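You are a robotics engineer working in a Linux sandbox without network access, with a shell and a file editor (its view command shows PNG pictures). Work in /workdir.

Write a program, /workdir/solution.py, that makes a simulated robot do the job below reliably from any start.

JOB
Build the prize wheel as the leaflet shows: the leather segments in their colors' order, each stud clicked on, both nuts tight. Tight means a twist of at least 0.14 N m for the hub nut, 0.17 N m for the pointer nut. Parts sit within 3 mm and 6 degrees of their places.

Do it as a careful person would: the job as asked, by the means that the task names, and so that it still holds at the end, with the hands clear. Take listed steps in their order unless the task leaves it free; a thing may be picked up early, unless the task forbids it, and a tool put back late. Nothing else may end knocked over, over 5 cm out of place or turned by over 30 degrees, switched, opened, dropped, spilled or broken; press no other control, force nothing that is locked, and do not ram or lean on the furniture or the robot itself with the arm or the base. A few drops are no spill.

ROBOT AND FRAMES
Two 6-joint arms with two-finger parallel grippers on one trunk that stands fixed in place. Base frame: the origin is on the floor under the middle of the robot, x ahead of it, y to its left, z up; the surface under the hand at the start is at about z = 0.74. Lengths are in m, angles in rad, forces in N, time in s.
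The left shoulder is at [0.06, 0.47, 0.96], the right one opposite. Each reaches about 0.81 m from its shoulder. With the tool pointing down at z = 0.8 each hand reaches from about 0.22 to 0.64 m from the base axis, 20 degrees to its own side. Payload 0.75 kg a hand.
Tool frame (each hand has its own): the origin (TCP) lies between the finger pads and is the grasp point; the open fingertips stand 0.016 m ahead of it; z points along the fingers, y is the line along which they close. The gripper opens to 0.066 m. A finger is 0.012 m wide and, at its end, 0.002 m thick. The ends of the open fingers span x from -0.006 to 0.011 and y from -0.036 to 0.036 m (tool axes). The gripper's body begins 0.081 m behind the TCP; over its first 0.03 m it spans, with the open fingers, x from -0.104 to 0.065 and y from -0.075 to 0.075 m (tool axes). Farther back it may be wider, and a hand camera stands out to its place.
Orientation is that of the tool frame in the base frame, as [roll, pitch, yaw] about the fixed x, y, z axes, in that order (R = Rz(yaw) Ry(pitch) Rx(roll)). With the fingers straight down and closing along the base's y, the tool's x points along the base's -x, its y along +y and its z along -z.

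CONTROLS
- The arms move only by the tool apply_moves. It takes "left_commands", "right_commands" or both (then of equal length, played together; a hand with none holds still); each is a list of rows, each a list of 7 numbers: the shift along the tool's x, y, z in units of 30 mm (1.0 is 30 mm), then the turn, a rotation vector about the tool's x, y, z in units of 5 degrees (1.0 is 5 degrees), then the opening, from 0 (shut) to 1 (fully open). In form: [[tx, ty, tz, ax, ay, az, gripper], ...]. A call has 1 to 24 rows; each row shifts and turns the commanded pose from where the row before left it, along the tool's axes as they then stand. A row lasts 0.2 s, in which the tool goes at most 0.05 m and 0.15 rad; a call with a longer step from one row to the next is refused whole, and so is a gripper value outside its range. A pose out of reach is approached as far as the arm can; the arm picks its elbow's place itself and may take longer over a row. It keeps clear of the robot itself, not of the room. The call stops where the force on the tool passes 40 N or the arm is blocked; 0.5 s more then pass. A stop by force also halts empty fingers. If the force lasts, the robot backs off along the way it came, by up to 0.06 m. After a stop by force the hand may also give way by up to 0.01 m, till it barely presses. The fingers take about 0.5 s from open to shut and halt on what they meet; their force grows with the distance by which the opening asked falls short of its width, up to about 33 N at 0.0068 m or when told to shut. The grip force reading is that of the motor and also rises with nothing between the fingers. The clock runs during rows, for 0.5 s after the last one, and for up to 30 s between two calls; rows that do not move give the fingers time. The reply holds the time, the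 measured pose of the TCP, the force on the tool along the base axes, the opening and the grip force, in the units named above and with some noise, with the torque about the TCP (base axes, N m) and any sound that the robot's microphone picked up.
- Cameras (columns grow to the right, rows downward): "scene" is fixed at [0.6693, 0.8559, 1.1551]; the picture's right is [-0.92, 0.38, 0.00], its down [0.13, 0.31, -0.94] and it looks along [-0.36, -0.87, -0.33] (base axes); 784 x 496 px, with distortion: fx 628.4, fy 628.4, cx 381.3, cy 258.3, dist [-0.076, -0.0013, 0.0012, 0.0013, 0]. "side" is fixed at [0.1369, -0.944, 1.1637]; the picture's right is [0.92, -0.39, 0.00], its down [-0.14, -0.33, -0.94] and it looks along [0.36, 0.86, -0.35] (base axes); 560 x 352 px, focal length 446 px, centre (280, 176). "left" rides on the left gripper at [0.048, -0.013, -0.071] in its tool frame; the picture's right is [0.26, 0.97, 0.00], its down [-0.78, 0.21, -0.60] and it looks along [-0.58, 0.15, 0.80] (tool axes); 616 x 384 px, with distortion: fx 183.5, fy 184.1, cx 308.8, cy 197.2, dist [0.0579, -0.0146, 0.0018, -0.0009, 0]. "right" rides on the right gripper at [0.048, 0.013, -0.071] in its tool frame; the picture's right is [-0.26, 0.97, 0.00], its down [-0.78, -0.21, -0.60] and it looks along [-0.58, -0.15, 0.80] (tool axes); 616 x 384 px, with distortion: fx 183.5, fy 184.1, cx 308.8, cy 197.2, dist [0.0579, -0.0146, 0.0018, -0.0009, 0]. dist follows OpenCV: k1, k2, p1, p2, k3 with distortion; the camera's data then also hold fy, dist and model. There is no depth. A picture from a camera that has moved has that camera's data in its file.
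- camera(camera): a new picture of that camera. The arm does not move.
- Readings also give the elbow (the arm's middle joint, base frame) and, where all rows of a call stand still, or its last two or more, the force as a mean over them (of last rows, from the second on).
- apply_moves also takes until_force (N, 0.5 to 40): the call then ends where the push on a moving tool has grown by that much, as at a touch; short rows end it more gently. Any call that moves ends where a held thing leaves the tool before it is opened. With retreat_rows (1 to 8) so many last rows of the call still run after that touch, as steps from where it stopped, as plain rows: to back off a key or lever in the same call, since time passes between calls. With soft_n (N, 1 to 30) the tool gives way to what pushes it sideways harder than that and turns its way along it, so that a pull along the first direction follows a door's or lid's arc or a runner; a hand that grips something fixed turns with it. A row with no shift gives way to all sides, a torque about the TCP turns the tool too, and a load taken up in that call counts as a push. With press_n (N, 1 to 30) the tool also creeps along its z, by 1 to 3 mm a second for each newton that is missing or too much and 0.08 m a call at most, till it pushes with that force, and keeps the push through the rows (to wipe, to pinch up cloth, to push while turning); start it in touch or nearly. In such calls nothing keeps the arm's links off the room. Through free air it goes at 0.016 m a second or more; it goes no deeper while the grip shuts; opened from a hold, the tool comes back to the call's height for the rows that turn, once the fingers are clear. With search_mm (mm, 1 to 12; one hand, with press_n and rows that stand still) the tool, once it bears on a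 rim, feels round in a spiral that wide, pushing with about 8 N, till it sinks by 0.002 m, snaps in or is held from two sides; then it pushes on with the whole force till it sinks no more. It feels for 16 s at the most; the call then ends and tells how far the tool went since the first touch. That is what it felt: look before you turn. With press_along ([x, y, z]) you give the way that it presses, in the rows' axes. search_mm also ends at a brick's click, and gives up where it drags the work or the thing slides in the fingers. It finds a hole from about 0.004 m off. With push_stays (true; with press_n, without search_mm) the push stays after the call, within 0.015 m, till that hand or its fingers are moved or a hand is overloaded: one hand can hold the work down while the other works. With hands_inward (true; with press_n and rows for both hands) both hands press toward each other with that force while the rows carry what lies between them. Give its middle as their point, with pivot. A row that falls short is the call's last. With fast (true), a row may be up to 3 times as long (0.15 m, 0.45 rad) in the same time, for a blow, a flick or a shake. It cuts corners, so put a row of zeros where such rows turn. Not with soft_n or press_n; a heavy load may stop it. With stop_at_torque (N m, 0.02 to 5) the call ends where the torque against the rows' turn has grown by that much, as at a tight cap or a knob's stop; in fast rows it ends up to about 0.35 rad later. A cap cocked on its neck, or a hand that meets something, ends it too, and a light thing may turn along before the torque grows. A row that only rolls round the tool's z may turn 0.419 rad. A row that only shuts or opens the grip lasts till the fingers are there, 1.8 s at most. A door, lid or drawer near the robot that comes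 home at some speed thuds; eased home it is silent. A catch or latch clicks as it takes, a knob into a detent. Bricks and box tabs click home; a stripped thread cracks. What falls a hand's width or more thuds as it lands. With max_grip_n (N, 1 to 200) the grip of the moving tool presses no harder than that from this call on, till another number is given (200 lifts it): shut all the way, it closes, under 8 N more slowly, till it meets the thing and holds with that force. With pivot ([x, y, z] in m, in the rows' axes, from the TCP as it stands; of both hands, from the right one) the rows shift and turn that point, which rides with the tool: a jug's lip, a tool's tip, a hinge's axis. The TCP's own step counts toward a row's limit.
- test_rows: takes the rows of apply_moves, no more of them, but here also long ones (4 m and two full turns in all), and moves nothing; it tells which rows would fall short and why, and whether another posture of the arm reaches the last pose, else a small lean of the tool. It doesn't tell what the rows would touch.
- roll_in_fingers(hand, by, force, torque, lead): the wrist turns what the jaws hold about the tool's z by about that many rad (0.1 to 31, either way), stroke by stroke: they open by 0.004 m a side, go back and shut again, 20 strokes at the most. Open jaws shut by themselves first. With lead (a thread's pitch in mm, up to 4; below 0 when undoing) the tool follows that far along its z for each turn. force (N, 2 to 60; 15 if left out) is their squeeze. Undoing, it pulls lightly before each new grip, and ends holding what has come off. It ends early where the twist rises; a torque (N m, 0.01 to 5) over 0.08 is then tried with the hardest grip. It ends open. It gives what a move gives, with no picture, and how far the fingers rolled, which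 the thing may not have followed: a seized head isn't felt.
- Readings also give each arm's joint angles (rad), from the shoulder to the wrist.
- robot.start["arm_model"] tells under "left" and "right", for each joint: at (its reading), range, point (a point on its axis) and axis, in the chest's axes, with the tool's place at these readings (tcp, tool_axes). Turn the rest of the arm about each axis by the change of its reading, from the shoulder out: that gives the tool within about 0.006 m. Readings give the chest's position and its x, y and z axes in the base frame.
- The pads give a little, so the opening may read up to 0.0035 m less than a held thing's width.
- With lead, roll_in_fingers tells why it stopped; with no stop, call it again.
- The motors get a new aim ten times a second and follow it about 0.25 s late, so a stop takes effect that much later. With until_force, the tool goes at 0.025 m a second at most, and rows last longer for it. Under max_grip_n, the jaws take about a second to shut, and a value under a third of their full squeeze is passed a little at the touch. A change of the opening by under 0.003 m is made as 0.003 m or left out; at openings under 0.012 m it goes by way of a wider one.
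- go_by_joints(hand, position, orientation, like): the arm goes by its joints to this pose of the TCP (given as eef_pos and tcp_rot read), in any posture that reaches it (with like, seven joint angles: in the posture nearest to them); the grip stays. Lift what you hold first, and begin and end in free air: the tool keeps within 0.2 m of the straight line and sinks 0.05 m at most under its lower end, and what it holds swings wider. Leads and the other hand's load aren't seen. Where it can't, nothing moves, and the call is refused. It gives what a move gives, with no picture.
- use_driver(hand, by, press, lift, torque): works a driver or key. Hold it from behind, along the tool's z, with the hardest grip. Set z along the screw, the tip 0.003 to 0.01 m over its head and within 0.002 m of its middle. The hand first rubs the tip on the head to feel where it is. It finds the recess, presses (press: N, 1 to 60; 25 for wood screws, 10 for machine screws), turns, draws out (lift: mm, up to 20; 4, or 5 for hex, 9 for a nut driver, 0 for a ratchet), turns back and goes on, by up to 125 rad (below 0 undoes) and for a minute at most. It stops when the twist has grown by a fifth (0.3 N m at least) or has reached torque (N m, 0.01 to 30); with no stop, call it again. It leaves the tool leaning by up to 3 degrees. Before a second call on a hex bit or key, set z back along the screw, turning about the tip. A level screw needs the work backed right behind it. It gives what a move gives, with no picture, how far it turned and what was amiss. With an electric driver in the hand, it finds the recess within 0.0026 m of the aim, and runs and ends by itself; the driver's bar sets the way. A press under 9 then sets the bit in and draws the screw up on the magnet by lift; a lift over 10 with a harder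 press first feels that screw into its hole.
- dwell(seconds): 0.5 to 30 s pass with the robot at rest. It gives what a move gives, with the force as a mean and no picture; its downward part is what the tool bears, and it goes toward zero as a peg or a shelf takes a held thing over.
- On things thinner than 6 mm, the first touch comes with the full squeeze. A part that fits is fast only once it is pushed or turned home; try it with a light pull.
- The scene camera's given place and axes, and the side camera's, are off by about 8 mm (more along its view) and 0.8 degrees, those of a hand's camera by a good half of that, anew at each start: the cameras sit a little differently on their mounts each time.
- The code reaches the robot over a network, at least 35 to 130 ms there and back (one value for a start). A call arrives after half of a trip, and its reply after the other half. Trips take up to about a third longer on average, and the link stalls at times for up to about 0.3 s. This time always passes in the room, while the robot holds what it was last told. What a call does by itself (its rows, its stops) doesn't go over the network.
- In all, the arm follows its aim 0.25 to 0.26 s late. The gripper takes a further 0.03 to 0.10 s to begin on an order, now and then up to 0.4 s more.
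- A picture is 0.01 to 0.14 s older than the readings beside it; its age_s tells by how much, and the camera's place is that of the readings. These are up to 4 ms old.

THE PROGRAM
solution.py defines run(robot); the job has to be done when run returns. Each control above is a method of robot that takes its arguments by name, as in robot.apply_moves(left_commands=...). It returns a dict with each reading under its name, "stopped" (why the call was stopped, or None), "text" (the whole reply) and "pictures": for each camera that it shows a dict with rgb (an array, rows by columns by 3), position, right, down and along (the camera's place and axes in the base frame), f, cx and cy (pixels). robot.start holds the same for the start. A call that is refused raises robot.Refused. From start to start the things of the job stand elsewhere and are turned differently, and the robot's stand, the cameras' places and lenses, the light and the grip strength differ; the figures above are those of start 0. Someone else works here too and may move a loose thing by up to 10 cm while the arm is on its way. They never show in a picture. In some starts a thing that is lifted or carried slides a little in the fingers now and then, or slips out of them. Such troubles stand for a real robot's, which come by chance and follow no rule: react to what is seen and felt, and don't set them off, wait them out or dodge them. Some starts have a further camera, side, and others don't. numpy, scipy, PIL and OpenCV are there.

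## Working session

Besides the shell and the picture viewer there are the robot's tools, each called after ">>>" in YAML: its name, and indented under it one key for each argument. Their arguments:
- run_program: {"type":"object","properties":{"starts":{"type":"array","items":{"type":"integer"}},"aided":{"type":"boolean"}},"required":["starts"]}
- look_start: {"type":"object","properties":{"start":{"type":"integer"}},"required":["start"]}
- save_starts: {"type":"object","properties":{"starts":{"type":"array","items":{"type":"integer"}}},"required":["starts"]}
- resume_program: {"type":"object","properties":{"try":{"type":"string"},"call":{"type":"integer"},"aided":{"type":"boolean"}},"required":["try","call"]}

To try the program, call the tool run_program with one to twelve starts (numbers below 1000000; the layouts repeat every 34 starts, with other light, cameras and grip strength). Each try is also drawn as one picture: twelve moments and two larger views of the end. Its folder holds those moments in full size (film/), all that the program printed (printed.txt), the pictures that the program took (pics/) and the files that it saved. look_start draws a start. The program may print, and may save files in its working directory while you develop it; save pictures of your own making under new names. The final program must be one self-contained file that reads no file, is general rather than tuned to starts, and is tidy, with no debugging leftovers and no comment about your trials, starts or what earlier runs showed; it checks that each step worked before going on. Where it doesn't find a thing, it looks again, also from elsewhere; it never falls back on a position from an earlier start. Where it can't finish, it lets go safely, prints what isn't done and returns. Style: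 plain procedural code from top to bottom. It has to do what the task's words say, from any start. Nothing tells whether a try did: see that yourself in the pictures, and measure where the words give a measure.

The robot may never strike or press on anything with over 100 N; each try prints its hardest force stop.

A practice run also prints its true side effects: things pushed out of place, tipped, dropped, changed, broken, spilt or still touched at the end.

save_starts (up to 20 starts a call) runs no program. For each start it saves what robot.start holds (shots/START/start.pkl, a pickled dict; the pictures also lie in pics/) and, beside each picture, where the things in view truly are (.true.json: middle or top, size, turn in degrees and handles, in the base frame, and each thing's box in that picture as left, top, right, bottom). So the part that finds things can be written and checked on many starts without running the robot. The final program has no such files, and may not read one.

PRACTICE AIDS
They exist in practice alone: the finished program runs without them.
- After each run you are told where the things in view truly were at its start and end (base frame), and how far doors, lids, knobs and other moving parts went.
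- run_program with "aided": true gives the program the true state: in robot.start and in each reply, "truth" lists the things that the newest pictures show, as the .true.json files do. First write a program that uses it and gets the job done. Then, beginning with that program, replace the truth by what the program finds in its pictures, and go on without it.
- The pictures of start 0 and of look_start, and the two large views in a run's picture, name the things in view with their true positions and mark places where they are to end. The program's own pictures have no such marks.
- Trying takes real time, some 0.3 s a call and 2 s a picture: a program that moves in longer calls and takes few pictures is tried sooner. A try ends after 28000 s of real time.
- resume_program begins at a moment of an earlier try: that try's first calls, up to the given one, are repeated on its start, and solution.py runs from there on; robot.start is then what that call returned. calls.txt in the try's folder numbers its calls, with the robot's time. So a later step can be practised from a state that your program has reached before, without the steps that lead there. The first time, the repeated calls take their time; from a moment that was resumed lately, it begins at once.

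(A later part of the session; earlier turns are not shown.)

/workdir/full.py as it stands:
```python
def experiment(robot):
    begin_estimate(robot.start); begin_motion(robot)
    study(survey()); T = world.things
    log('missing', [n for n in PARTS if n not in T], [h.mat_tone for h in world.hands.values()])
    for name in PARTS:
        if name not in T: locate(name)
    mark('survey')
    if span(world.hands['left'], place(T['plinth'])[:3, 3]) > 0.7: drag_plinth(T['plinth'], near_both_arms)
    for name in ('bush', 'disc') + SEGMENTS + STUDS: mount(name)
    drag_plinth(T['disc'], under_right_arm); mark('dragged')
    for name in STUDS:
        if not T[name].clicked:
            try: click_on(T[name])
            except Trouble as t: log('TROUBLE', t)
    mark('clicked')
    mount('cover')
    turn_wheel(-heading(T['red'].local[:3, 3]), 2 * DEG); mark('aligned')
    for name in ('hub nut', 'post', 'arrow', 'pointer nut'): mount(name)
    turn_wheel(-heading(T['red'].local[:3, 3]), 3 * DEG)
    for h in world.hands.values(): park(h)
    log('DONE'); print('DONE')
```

```bash
cd /workdir && ls && wc -l src/*.py hooks.py full.py && cat src/a_geometry.py src/b_arms.py
```

```text
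an1.py
ba.py
ba1.pkl
ba_35.pkl
ba_45.pkl
ba_51.pkl
ba_52.pkl
ba_54.pkl
ba_55.pkl
ba_57.pkl
ba_64.pkl
build.sh
camutil.py
colours.pkl
colours.py
colours2.py
colours3.py
dev.py
exp.py
exp1.py
exp_stud.py
fing.py
fingviews.pkl
fit2.py
fitfinger.py
fitfinger2.py
full.py
geo.py
hooks.py
lib0.py
mos.py
pics
reg.py
reg2.py
runs
shots
showtruth.py
solution.py
src
src_v1
start0
t1.py
t10.py
t11.py
t12.py
t13.py
t14.py
t15.py
t16.py
t17.py
t18.py
t19.py
t2.py
t20.py
t21.py
t22.py
t23.py
t24.py
t25.py
t26.py
t27.py
t28.py
t29.py
t3.py
t4.py
t5.py
t6.py
t7.py
t8.py
t9.py
thr.py
v
   209 src/a_geometry.py
   154 src/b_arms.py
   171 src/c_edges.py
   210 src/d_search.py
    87 src/d_tiny.py
   110 src/e_survey.py
   226 src/f_motion.py
   302 src/g_plan.py
   270 src/h_handling.py
   342 src/i_job.py
    66 hooks.py
    21 full.py
  2168 total
"""Builds the prize wheel with two arms, guided by the two hand cameras.

A Kalman filter holds the places of all parts together with the errors of both arms. Every picture
refines it by fitting the parts' edges. Lengths are in metres, except that shapes are written in mm.
"""
import itertools

import cv2
import numpy as np
from scipy.spatial import ConvexHull
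from scipy.spatial.transform import Rotation

MM = 0.001
DEG = np.pi / 180
X, Y, Z = np.eye(3)


class Record:
    """Named values."""

    def __init__(self, **values):
        self.__dict__.update(values)


class Trouble(Exception):
    """A step did not work out."""


# ---------------------------------------------------------------- poses (4 x 4 matrices)

def pose(position=(0, 0, 0), rotation=np.eye(3)):
    result = np.eye(4)
    result[:3, :3], result[:3, 3] = rotation, position
    return result


def spin(vector):
    return cv2.Rodrigues(np.asarray(vector, float))[0]


def spin_vector(rotation):
    return Rotation.from_matrix(rotation).as_rotvec()


def inverse(frame):
    return pose(-frame[:3, 3] @ frame[:3, :3], frame[:3, :3].T)


def carry(frame, points):
    return np.asarray(points) @ frame[:3, :3].T + frame[:3, 3]


def nudge(frame, step):
    """The frame shifted and turned by six numbers in its own axes."""
    return frame @ pose(step[:3], spin(step[3:]))


def gap(start, end):
    """The six numbers that nudge one frame onto another."""
    between = inverse(start) @ end
    return np.r_[between[:3, 3], spin_vector(between[:3, :3])]


def adjoint(frame):
    """Maps a small nudge of a frame to the same motion in the axes the frame is given in."""
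    result = np.kron(np.eye(2), frame[:3, :3])
    result[:3, 3:] = np.cross(frame[:3, 3], frame[:3, :3].T).T
    return result


def raised(frame, height):
    return pose(height * Z) @ frame


def turned(frame, angle):
    return frame @ pose(rotation=spin(angle * Z))


def backed(frame, distance):
    return frame @ pose(-distance * Z)


def heading(vector):
    return np.arctan2(vector[1], vector[0])


def wrap(angle, period=2 * np.pi):
    return (angle + period / 2) % period - period / 2


def lean(frame):
    """The angle between a frame's z and the vertical."""
    return np.arccos(np.clip(frame[2, 2], -1, 1))


def norm(vector):
    return np.linalg.norm(vector, axis=-1)


# ---------------------------------------------------------------- shapes (mm)

def circle(radius, corners=24, x=0.0):
    angles = np.arange(corners) * 2 * np.pi / corners
    return np.c_[x + radius * np.cos(angles), radius * np.sin(angles)]


def mirrored(half):
    return np.array(list(half) + [(x, -y) for x, y in reversed(half)], float)


def square(half, x=0.0):
    return mirrored([(x + half, half), (x - half, half)])


def rounded(outline, radius):
    points = []
    for before, corner, after in zip(np.roll(outline, 1, 0), outline, np.roll(outline, -1, 0)):
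        first = heading(corner - before)
        bend = wrap(heading(after - corner) - first)
        centre = corner + spin(first * Z)[:2, :2] @ [-radius * np.tan(bend / 2), radius]
        points += [centre + radius * np.array([np.sin(a), -np.cos(a)]) for a in first + np.linspace(0, bend, 6)]
    return np.array(points)


def level(outline, height):
    return np.c_[outline, np.full(len(outline), height)]


def prism(outline, bottom, top):
    return np.vstack([level(outline, bottom), level(outline, top)])


def lathed(profile, corners=24):
    return np.vstack([level(circle(radius, corners), height) for radius, height in profile])


def solid(pieces, holes=(), width=0.0, symmetry=0):
    """A shape made of convex pieces, with the rims of its holes as further edges.

    width is the width at which it is gripped, symmetry the number of like turns (0 if round).
    """
    hulls, ends, normals, sharp = [], [], [], []
    for points in pieces:
        points = np.asarray(points, float) * MM
        hull = ConvexHull(points)
        middle = (points.min(0) + points.max(0)) / 2
        hulls.append(Record(points=points[hull.vertices], planes=np.unique(hull.equations.round(7), axis=0),
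                            middle=middle, radius=norm(points - middle).max()))
        for face, neighbours in enumerate(hull.neighbors):
            for corner, other in enumerate(neighbours):
                pair = hull.equations[[face, other], :3]
                if other > face and pair[0] @ pair[1] < 0.99999:
                    first, last = points[np.delete(hull.simplices[face], corner)]
                    stops = np.linspace(first, last, int(norm(last - first) / 0.08) + 2)
                    for edge in zip(stops, stops[1:]):
                        ends.append(edge)
                        normals.append(pair)
                        sharp.append(pair[0] @ pair[1] < 0.6)
    for rim in holes:
        for edge in zip(rim * MM, np.roll(rim, 1, 0) * MM):
            ends.append(edge)
            normals.append([Z if rim[0, 2] > 0 else -Z] * 2)
            sharp.append(True)
    points = np.vstack([hull.points for hull in hulls])
    middle = (points.min(0) + points.max(0)) / 2
    return Record(hulls=hulls, ends=np.array(ends), normals=np.array(normals), sharp=np.array(sharp), points=points,
                  middle=middle, radius=norm(points - middle).max(), height=points[:, 2].max(),
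                  width=width * MM, symmetry=symmetry, holes=[rim * MM for rim in holes])


def bored(outline, height, hole, width, symmetry):
    return solid([prism(outline, 0, height)], [level(hole, height), level(hole, 0)], width, symmetry)


TABLE, MAT = 0.740, 0.752
MAT_SIZE = np.array([0.33, 0.84])
PIN_CIRCLE, POINTER_PIN = 66.3 * MM, 125.4 * MM
SEGMENT_ARC = [(91 * np.cos(a) - 66.3, 91 * np.sin(a)) for a in np.linspace(2, 28.1, 7) * DEG]
SHAPES = {
    'mat': solid([prism(mirrored([(165, 420), (-165, 420)]), 0, 12)], symmetry=2),
    'plinth': solid([prism(rounded(mirrored([(150, 25), (59.6, 95), (-95, 95)]), 19.7), 0, 19.4),
                     prism(circle(4.8, 12), 19.4, 79.2), prism(circle(2.6, 8), 79.2, 85.5),
                     prism(square(3.65, 125.4), 19.4, 87.3), prism(circle(2.6, 8, 125.4), 87.3, 96)], [], 9.6, 1),
    'bush': bored(circle(19, 36), 16, circle(5.2), 38, 0),
    'disc': solid([prism(circle(93, 72), 0, 7.5), prism(circle(12.7), 7.5, 34)]
                  + [prism(circle(2.85, 10, 66.3), 7.5, 30) @ spin(k * 60 * DEG * Z) for k in range(6)]
                  + [prism(mirrored([(89.2, 1), (42.6, 1)]), 7.5, 11.8) @ spin((k * 60 + 30) * DEG * Z)
                     for k in range(6)], [level(circle(5.3), 34)], 26, 6),
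    'segment': bored(mirrored(SEGMENT_ARC + [(-31.3, 16.8)]), 14, circle(3.1, 16), 56, 1),
    'stud': solid([lathed([(7.5, 0), (7.5, 10), (6.9, 12.3), (5.3, 14.2), (2.9, 15.5), (0.5, 16)], 20)],
                  [level(circle(3.1, 12), 0)], 15),
    'cover': solid([lathed([(26, 0), (26, 16.3), (7, 17.3)], 36)], [level(circle(6), 17.3), level(circle(6), 0)], 52),
    'hub nut': solid([lathed([(8, 0), (8, 7)], 16), lathed([(15, 7), (15, 18), (11, 22), (4, 24)])], width=30),
    'post': bored(square(11), 60, square(4), 22, 4),
    'arrow': bored(mirrored([(58.7, 0.3), (29.7, 12), (-11.3, 11.55)]), 10, square(4), 23.5, 1),
    'pointer nut': solid([lathed([(7, 0), (7, 7)], 16), lathed([(12.5, 7), (12.5, 13), (11.1, 15.3)], 32)],
                         [level(circle(3.4), 15.3)], 24.5),
}


# One finger in the tool's axes, with y counted outward from its pad.
BLADE = np.array([(-1.2, 0.1, 16), (8.9, 0.1, 16), (-1.2, 2.1, 16), (8.9, 2.1, 16),
                  (-27.1, 7.2, -57), (12, 7.2, -57), (-27.1, 11.8, -57), (25, 28.7, -57)])
KNUCKLE = np.array([(x + 17.5, y, z - 49.7) for x, z in circle(10.5, 10) for y in (7, 27)])
FINGER_ROOT = np.array([(x, y, z) for x, z in ((-28, -57), (24, -57), (-32, -81), (36, -81)) for y in (7, 28)])
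CUBE = np.array(list(itertools.product((-1, 1), repeat=3)))
FINGER = solid([(piece[:, None] + 0.9 * CUBE).reshape(-1, 3) for piece in (BLADE, KNUCKLE, FINGER_ROOT)])
BODY = np.array([(x, y, z) for x in (-104, 65) for y in (-75, 75) for z in (-81, -130)])
GRIPPER_CORNERS = np.vstack([BODY, [(x, y, 16) for x in (-2, 9) for y in (-36, 36)]]) * MM


# ---------------------------------------------------------------- the arms' kinematics

SIDES = {'left': -1, 'right': 1}
LINKS = np.array([np.hypot(0.0595, 0.3), 0.3, 0.1997])
KINK = np.arctan2(0.0595, 0.3)
JOINT_RANGE = np.array([[-1.5, -1.7, 0.75, -1.4, 0.25, -2.85], [1.9, 1.15, 2.9, 1.4, 2.05, 2.85]])


def chain(side, joints, links=LINKS):
    """The tool's pose from the shoulder, and the motions that its joints and link lengths cause."""
    frame, motions, stretches = np.eye(4), [], []
    for axis, angle, link in ((side * Z, joints[0], None), (Y, joints[1] + KINK, 0), (Y, joints[2] - KINK, 1),
                              (side * Z, joints[3], None), (Y, joints[4], None), (side * Z, joints[5], 2)):
        motions.append(adjoint(frame)[:, 3:] @ axis)
        frame = frame @ pose(rotation=spin(axis * angle))
        if link is not None:
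            stretches.append(np.r_[frame[:3, 2], 0, 0, 0])
            frame = frame @ pose(links[link] * Z)
    return frame, np.array(motions + stretches).T


def joints_for(side, tool, links=LINKS):
    """The joint angles that put the tool at a pose from the shoulder, with the elbow up."""
    wrist = tool[:3, 3] - links[2] * tool[:3, 2]
    bend = np.arccos(np.clip((wrist @ wrist - links[:2] @ links[:2]) / (2 * links[0] * links[1]), -1, 1))
    upper = np.arctan2(norm(wrist[:2]), wrist[2]) - heading(links[:2] @ [[1, 0], [np.cos(bend), np.sin(bend)]])
    rest = (spin(heading(wrist) * Z) @ spin((upper + bend) * Y)).T @ tool[:3, :3]
    return np.array([side * heading(wrist), upper - KINK, bend + KINK, side * heading(rest[:2, 2]),
                     np.arccos(np.clip(rest[2, 2], -1, 1)), side * np.arctan2(rest[2, 1], -rest[2, 0])])


def tool_axes(yaw, tilt=0.0, toward=None):
    """The tool pointing down with its camera looking along yaw, its tip then swung toward a heading."""
    toward = yaw if toward is None else toward
    return spin(tilt * np.array([np.sin(toward), -np.cos(toward), 0])) @ spin(yaw * Z) @ np.diag([-1.0, 1, -1])


# ---------------------------------------------------------------- the estimate of arms and things

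WOBBLE = np.r_[[0.4 * MM] * 3, [0.0025] * 3]
world = Record()


def tool_reading(reply, name):
    return pose(reply[name + '_eef_pos'], Rotation.from_euler('xyz', reply[name + '_tcp_rot']).as_matrix())


def camera_reading(picture):
    axes = Rotation.from_matrix(np.c_[picture['right'], picture['down'], picture['along']])
    return pose(picture['position'], axes.as_matrix())


def begin_estimate(start):
    world.nodes, world.things, world.hands = [], {}, {}
    world.covariance = np.zeros((0, 0))
    for name, side in SIDES.items():
        shoulder = pose([0.06, -0.47 * side, 0.96])
        base = add_node(None, shoulder, np.r_[4 * MM, 3 * MM, 3 * MM, 0.005, 0.005, 0.003])
        hand = add_node(base, np.eye(4), np.r_[[0.012] * 3, [0.04] * 3, [3 * MM] * 3])
        hand.name, hand.side, hand.shoulder, hand.errors, hand.held = name, side, shoulder, np.zeros(9), None
        hand.wobble = add_node(hand, np.eye(4), WOBBLE)
        hand.mount = inverse(tool_reading(start, name)) @ camera_reading(start['pictures'][name])
        hand.camera = add_node(hand.wobble, hand.mount, np.r_[[4 * MM] * 3, [0.008] * 3])
        hand.opening = start[name + '_grip_width']
        set_joints(hand, joints_for(side, inverse(shoulder) @ tool_reading(start, name)))
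        world.hands[name] = hand


def add_node(parent, local, doubt):
    """A frame that rides on its parent, with its own errors in the filter."""
    size = len(world.covariance)
    node = Record(parent=parent, local=local, slot=slice(size, size + len(doubt)), errors=None)
    world.covariance = np.pad(world.covariance, (0, len(doubt)))
    world.nodes.append(node)
    forget(node, doubt)
    return node


def forget(node, doubt):
    world.covariance[node.slot] = world.covariance[:, node.slot] = 0
    loosen(node, doubt)


def loosen(node, doubt, frame=None):
    """Allows for a node having moved by so much, in its own axes or in those of a frame."""
    axes = np.eye(len(doubt)) if frame is None else adjoint(inverse(place(node)) @ frame)
    world.covariance[node.slot, node.slot] += axes @ np.diag(np.square(doubt)) @ axes.T


def place(node):
    return np.eye(4) if node is None else place(node.parent) @ node.local


def sway(node):
    """How the filter's errors move a node, in base axes."""
    if node is None:
        return np.zeros((6, len(world.covariance)))
    result = sway(node.parent)
    if node.errors is None:
        result[:, node.slot] = adjoint(place(node))
    else:
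        result[:, node.slot] = adjoint(place(node.parent)) @ node.motions
    return result


def relative_sway(node, other):
    """How the filter's errors nudge a node as seen from another."""
    return adjoint(inverse(place(node))) @ (sway(node) - sway(other))


def pose_arm(hand):
    hand.local, hand.motions = chain(hand.side, hand.joints + hand.errors[:6], LINKS + hand.errors[6:])


def set_joints(hand, joints):
    hand.joints = joints
    hand.wobble.local = np.eye(4)
    forget(hand.wobble, WOBBLE)
    pose_arm(hand)


def correct(rows, misses):
    """The filter's update from measurements that are scaled to a noise of one."""
    spread = world.covariance @ rows.T
    gain = np.linalg.solve(rows @ spread + np.eye(len(rows)), spread.T).T
    world.covariance -= gain @ spread.T
    world.covariance = (world.covariance + world.covariance.T) / 2
    change = gain @ misses
    for node in world.nodes:
        if node.errors is None:
            node.local = nudge(node.local, change[node.slot])
        else:
            node.errors += change[node.slot]
            pose_arm(node)


def hang(node, parent):
    """From now on the node rides on another parent."""
    change = np.eye(len(world.covariance))
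    change[node.slot] = relative_sway(node, parent)
    world.covariance = change @ world.covariance @ change.T
    node.local, node.parent = inverse(place(parent)) @ place(node), parent


def put_thing(name, kind, frame, covariance):
    """Enters a thing into the estimate, or starts anew with it."""
    thing = world.things.setdefault(name, world.things.get(name) or add_node(None, frame, np.zeros(6)))
    thing.name, thing.kind, thing.shape, thing.parent, thing.local = name, kind, SHAPES[kind], None, frame
    thing.score, thing.seen, thing.sure, thing.mounted, thing.clicked = 0.0, None, False, False, False
    forget(thing, np.zeros(6))
    world.covariance[thing.slot, thing.slot] = covariance
    return thing
```

```bash
cd /workdir && cat src/f_motion.py hooks.py full.py build.sh
```

```text
# ---------------------------------------------------------------- moving an arm

FULL_OPENING = 0.066
TRAVEL_HEIGHT = 0.878
JOINT_STIFFNESS = np.array([43, 265, 227, 10.4, 37, 10.4])
PAD = np.array([3.5, 0, 11]) * MM
SURVEY = ((0.29, 0.1, 0.96, 15), (0.37, 0.06, 0.97, 15), (0.46, 0.14, 0.96, 15), (0.52, 0.27, 0.95, 150),
          (0.56, 0.4, 0.95, 15), (0.45, 0.44, 0.96, 15), (0.31, 0.42, 0.96, 15))


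def begin_motion(robot):
    world.robot, world.clicks = robot, 0
    for hand in world.hands.values():
        hand.slack, hand.grip, hand.reply = np.zeros(6), 1.0, robot.start
        hand.command = hand.joints - droop(hand, hand.joints)[0]


def joints_at(hand, tool):
    """The joint readings at which the tool truly has a pose."""
    return joints_for(hand.side, inverse(place(hand.parent)) @ tool, LINKS + hand.errors[6:]) - hand.errors[:6]


def tool_at(hand, joints):
    return place(hand.parent) @ chain(hand.side, joints + hand.errors[:6], LINKS + hand.errors[6:])[0]


def reachable(hand, tool, stretch=0.0):
    joints = joints_at(hand, tool)
    return (joints > JOINT_RANGE[0] - stretch * (np.arange(6) == 2)).all() and (joints < JOINT_RANGE[1]).all()


def levers(hand, joints, point):
    """How fast each joint moves a point of the tool."""
    frame, motions = chain(hand.side, joints)
    return motions[:3, :6] + np.cross(motions[3:, :6].T, carry(frame, point)).T


def droop(hand, joints):
    """How far the joints sag under the arm's weight, and how far their friction lets them trail."""
    speeds = levers(hand, joints, -0.1 * Z)
    sag = -speeds[2] * [0, 0.04, 0.033, 0, 0, 0]
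    return sag, np.array([0.0022 / norm(speeds[:, 0]), -0.026 * speeds[2, 1], 0.008, 0.003, 0.003, 0.0045])


def free_joints(hand):
    """Where the joints come to rest under their present aim if nothing touches the arm."""
    sag, play = droop(hand, hand.joints)
    return hand.command + sag - play * hand.slack


def anchor(hand, share=1.0):
    """Infers from the readings of a free arm where its motors aim."""
    hand.command = hand.command + share * (hand.joints - free_joints(hand))


def recall(hand):
    """Puts the arm of the estimate where the last readings have it."""
    hand.opening = hand.reply[hand.name + '_grip_width']
    set_joints(hand, joints_for(hand.side, inverse(hand.shoulder) @ tool_reading(hand.reply, hand.name)))


def take_reply(hand, reply):
    hand.reply = reply
    recall(hand)
    world.clicks += any(line.startswith('heard') and 'snap' in line for line in reply['text'].splitlines())
    if 'commanded pose is now the measured one' in reply['text']:
        hand.command, hand.slack = hand.joints, np.zeros(6)


def drive(hand, path, **options):
    """Sends the motors' aim through a list of joint angles. Tells whether a torque that was asked for ended it."""
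    rows = []
    for joints in path:
        start, frame = hand.command, chain(hand.side, hand.command)[0]
        whole = gap(frame, chain(hand.side, joints)[0])
        count = int(max(norm(whole[:3]) / 0.04, norm(whole[3:]) / 0.13, abs(joints - start).max() / 0.16)) + 1
        for share in np.arange(1, count + 1) / count:
            before, frame = frame, chain(hand.side, start + share * (joints - start))[0]
            rows.append([*(gap(before, frame) / np.repeat([0.03, 5 * DEG], 3)).tolist(), float(hand.grip)])
        hand.command, hand.slack = joints, np.clip(hand.slack + (joints - start) / droop(hand, joints)[1], -1, 1)
    for first in range(0, len(rows), 24):
        take_reply(hand, world.robot.apply_moves(**{hand.name + '_commands': rows[first:first + 24]}, **options))
        if hand.reply['stopped']:
            anchor(hand, 'commanded pose is now the measured one' not in hand.reply['text'])
            if 'the torque grew' in hand.reply['stopped']:
                return True
            raise Trouble(f'the {hand.name} arm was stopped: {hand.reply["stopped"]}')
    return False


def follow(hand, path, force=None, learn=0.5, **options):
    """Moves the joints along a path in spite of sag and friction, bearing on what it touches with a force.

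    learn is how far the end of the path may be trusted to lie in free air.
    """
    aims, before, slack = [], free_joints(hand), hand.slack
    for joints in path:
        sag, play = droop(hand, joints)
        if force is not None:
            joints = joints + force @ levers(hand, joints, PAD) / JOINT_STIFFNESS
        slack = np.where(abs(joints - before) > 5e-4, np.sign(joints - before), slack)
        aims.append(joints - sag + play * slack)
        before = joints
    stopped = drive(hand, aims, **options)
    anchor(hand, learn if force is None else 0.0)
    return stopped


def line(hand, start, goal, spacing=0.02):
    """Joint angles along a straight move of the tool."""
    step = gap(start, goal)
    count = int(max(norm(step[:3]) / spacing, norm(step[3:]) / 0.1)) + 1
    return [joints_at(hand, nudge(start, step * share)) for share in np.arange(1, count + 1) / count]


def glide(hand, goal, spacing=0.02, **options):
    follow(hand, line(hand, place(hand), goal, spacing), **options)


def settle(hand, goal, tolerance=1 * MM, tries=4):
    """Corrects a free arm until the pads are where the goal has them, above all sideways."""
    for _ in range(tries):
        miss = carry(goal, PAD) - carry(place(hand), PAD)
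        if norm(gap(place(hand), goal)[3:]) > 1.2 * DEG:
            glide(hand, goal)
        elif norm(miss * [1, 1, 0.4]) > tolerance:
            pulls = levers(hand, hand.joints, PAD)[:, :3]
            step = np.linalg.solve(pulls.T @ pulls + 1e-3 * np.eye(3), pulls.T @ miss)
            follow(hand, [hand.joints + np.r_[step, 0, 0, 0]])


def relax(hand):
    """Takes all push out of the arm, which friction then holds where it is."""
    drive(hand, [hand.joints - droop(hand, hand.joints)[0]])
    hand.slack = np.zeros(6)


def set_grip(hand, opening, squeeze=200):
    """Opens or shuts the fingers on the spot."""
    hand.grip = min(opening / FULL_OPENING, 1.0)
    rows = [[0] * 6 + [float(hand.grip)]]
    take_reply(hand, world.robot.apply_moves(**{hand.name + '_commands': rows}, max_grip_n=squeeze))


def lowest(hand, tool):
    """How far down the gripper and its load reach."""
    points = [carry(tool, GRIPPER_CORNERS)]
    if hand.held:
        points.append(carry(tool @ hand.held.local, hand.held.shape.points))
    return np.vstack(points)[:, 2].min()


def aloft(hand, tool):
    """The pose raised over all parts, and drawn toward the shoulder if it is too far out there."""
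    tool = raised(tool, max(0.0, TRAVEL_HEIGHT - lowest(hand, tool)))
    inward = (hand.shoulder - tool)[:3, 3] * [1, 1, 0]
    while joints_at(hand, tool)[2] < JOINT_RANGE[0, 2] - 0.15 and norm(tool[:2, 3] - hand.shoulder[:2, 3]) > 0.3:
        tool = pose(0.005 * inward) @ tool
    return tool


def sweep(hand, goal):
    """Takes the tool up, over everything and down to a goal."""
    start, end = aloft(hand, place(hand)), aloft(hand, goal)
    path = line(hand, place(hand), start, 0.035)
    twists = joints_at(hand, start)[5], joints_at(hand, end)[5]
    wrists = [carry(frame, -LINKS[2] * Z) for frame in (start, end)]
    count = int(max(norm(wrists[1] - wrists[0]) / 0.07, abs(twists[1] - twists[0]) / 0.25, 2)) + 1
    for share in np.arange(1, count + 1) / count:
        axis = (1 - share) * start[:3, 2] + share * end[:3, 2]
        axes = tool_axes(0, np.arctan2(norm(axis[:2]), -axis[2]), heading(axis))
        joints = joints_at(hand, pose((1 - share) * wrists[0] + share * wrists[1] + LINKS[2] * axes[:, 2], axes))
        joints[5] = (1 - share) * twists[0] + share * twists[1]
        path.append(joints_at(hand, aloft(hand, tool_at(hand, joints))))
    follow(hand, path + path[-1:] + line(hand, end, goal, 0.03), learn=1.0)


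def park(hand):
    rest = pose([0.28, -0.5 * hand.side, 0.98], tool_axes(0))
    if norm((place(hand) - rest)[:3, 3]) > 0.05:
        sweep(hand, rest)


def travel(hand, goal):
    """Takes the tool to a goal, with the other arm out of the way."""
    for other in world.hands.values():
        if other is not hand:
            park(other)
    sweep(hand, goal)


def snap(hand):
    view = make_view(hand, world.robot.camera(camera=hand.name)['pictures'][hand.name])
    enter(view)
    return view


def outward(hand, point):
    return heading(np.asarray(point) - hand.shoulder[:3, 3])


def span(hand, points):
    """The level distance of points from a hand's shoulder."""
    return norm(np.asarray(points)[..., :2] - hand.shoulder[:2, 3])


def nearest_hand(point):
    return min(world.hands.values(), key=lambda hand: span(hand, point))


def survey(twist=0):
    """Pictures of the whole work area from both hands, with the cameras turned by some degrees."""
    views = []
    for hand in world.hands.values():
        hand.grip = 1.0
        for x, y, z, yaw in SURVEY:
            point = np.array([x, -hand.side * y - 0.05, z])
            goals = (pose(point, tool_axes((yaw + twist) * DEG * hand.side, tilt * DEG, outward(hand, point)))
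                     for tilt in range(0, 45, 4))
            goal = next((goal for goal in goals if reachable(hand, goal)), None)
            if goal is not None:
                travel(hand, goal)
                views.append(snap(hand))
    return views


# ================= development hooks
import os, sys, pickle, types, time as _time, traceback
np.set_printoptions(precision=3, suppress=True, linewidth=200)
cv2.setNumThreads(1)
_m = types.ModuleType('rec'); _m.Record = Record; Record.__module__ = 'rec'; sys.modules['rec'] = _m
D = Record(calls=0, pics=0, truth={}, t=0.0, t0=_time.time(), f=None)
def log(*a):
    D.f.write('[%d %.0f] ' % (D.calls, D.t) + ' '.join(str(x) for x in a) + '\n'); D.f.flush()
class _P(pickle.Pickler):
    def persistent_id(self, o):
        if isinstance(o, Proxy): return 'robot'
        if isinstance(o, Record) and hasattr(o, 'hulls'):
            return next((k for k, s in SHAPES.items() if s is o), None)
        if isinstance(o, dict) and 'text' in o and 'stopped' in o: return 'none'
class _U(pickle.Unpickler):
    def persistent_load(self, k): return D.robot if k == 'robot' else SHAPES.get(k)
def save_state(name, extra=None):
    with open(name, 'wb') as f: _P(f).dump((vars(world), extra, D.calls))
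def load_state(name):
    w, extra, D.base = _U(open(name, 'rb')).load(); vars(world).clear(); vars(world).update(w); return extra
class Proxy:
    def __init__(self, r): self.r = r; self.start = r.start; self.Refused = r.Refused
    def __getattr__(self, n):
        def f(**k):
            r = getattr(self.r, n)(**k); D.calls += 1; D.t = r.get('time', D.t)
            if r.get('truth'): D.truth = r['truth']
            if n == 'camera': D.picture = r['pictures'][k['camera']]
            elif n != 'test_rows':
                odd = [l for l in r['text'].split('\n') if not l.startswith(('time', 'left_', 'right_', 'chest', 'left joints', 'right joints'))]
                if odd or r['stopped']: log('   REPLY', n, {a: b for a, b in k.items() if 'commands' not in a and a != 'press_along'}, odd)
            return r
        return f
_snap = snap
def snap(hand):
    v = _snap(hand); D.pics += 1
    save_state('snap%03d.pkl' % D.pics, (hand.name, D.picture, D.truth)); return v
_drive = drive; D.drives = []
def drive(hand, path, **o):
    before = hand.command.copy(), hand.joints.copy(); ok = _drive(hand, path, **o)
    D.drives.append((D.calls, hand.name, np.r_[force(hand), hand.reply[hand.name + '_wrist_torque']], hand.held and hand.held.kind, before, np.array(path), hand.joints.copy(), hand.slack.copy())); return ok
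def force(hand): return np.array(hand.reply[hand.name + '_ft_force'])
def mmdeg(g): return (g * np.r_[[1e3] * 3, [1 / DEG] * 3]).round(1)
def mark(name):
    save_state('st_%s.pkl' % name); log('STATE', name, 'call', D.calls)
def truth_line(names=None):
    out = []
    for t in D.truth:
        w = t['name'].split(); n = w[0] if 'segment' in w else w[-1]
        if names is None or n in names: out.append('%s %s y%d t%d z%s' % (n, t['centre'], t['yaw'], t['tilt'], t['foot_top_z'][0]))
    return '; '.join(out)
def truth_near(thing):
    c = [(norm(middle(thing) - t['centre']), t) for t in D.truth if thing.name.split()[0] in t['name'].split() or thing.name == 'plinth']
    if not c: return 'T:none'
    d, t = min(c, key=lambda x: x[0])
    return 'T:far' if d > 0.03 else 'T:%s y%d t%d z%s' % (((t['centre'] - middle(thing)) * 1e3).round(0), t['yaw'], t['tilt'], t['foot_top_z'])
_run = globals().get('run')
def run(robot):
    D.robot = Proxy(robot); D.f = open('log.txt', 'w')
    try:
        experiment(D.robot)
    except Exception:
        log(traceback.format_exc()); print(traceback.format_exc()[-120:])
    pickle.dump(D.drives, open('drives.pkl', 'wb')); save_state('st_end.pkl')
    log('END', D.pics, 'pics', '%.0f s real' % (_time.time() - D.t0)); print('calls', D.calls, 'pics', D.pics, 'real %.0f' % (_time.time() - D.t0))
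def experiment(robot):
    begin_estimate(robot.start); begin_motion(robot)
    study(survey()); T = world.things
    log('missing', [n for n in PARTS if n not in T], [h.mat_tone for h in world.hands.values()])
    for name in PARTS:
        if name not in T: locate(name)
    mark('survey')
    if span(world.hands['left'], place(T['plinth'])[:3, 3]) > 0.7: drag_plinth(T['plinth'], near_both_arms)
    for name in ('bush', 'disc') + SEGMENTS + STUDS: mount(name)
    drag_plinth(T['disc'], under_right_arm); mark('dragged')
    for name in STUDS:
        if not T[name].clicked:
            try: click_on(T[name])
            except Trouble as t: log('TROUBLE', t)
    mark('clicked')
    mount('cover')
    turn_wheel(-heading(T['red'].local[:3, 3]), 2 * DEG); mark('aligned')
    for name in ('hub nut', 'post', 'arrow', 'pointer nut'): mount(name)
    turn_wheel(-heading(T['red'].local[:3, 3]), 3 * DEG)
    for h in world.hands.values(): park(h)
    log('DONE'); print('DONE')
#!/bin/sh
cd /workdir; cat src/*.py hooks.py ${1:-exp.py} > solution.py; python3 -c "import ast;ast.parse(open('solution.py').read())"
```

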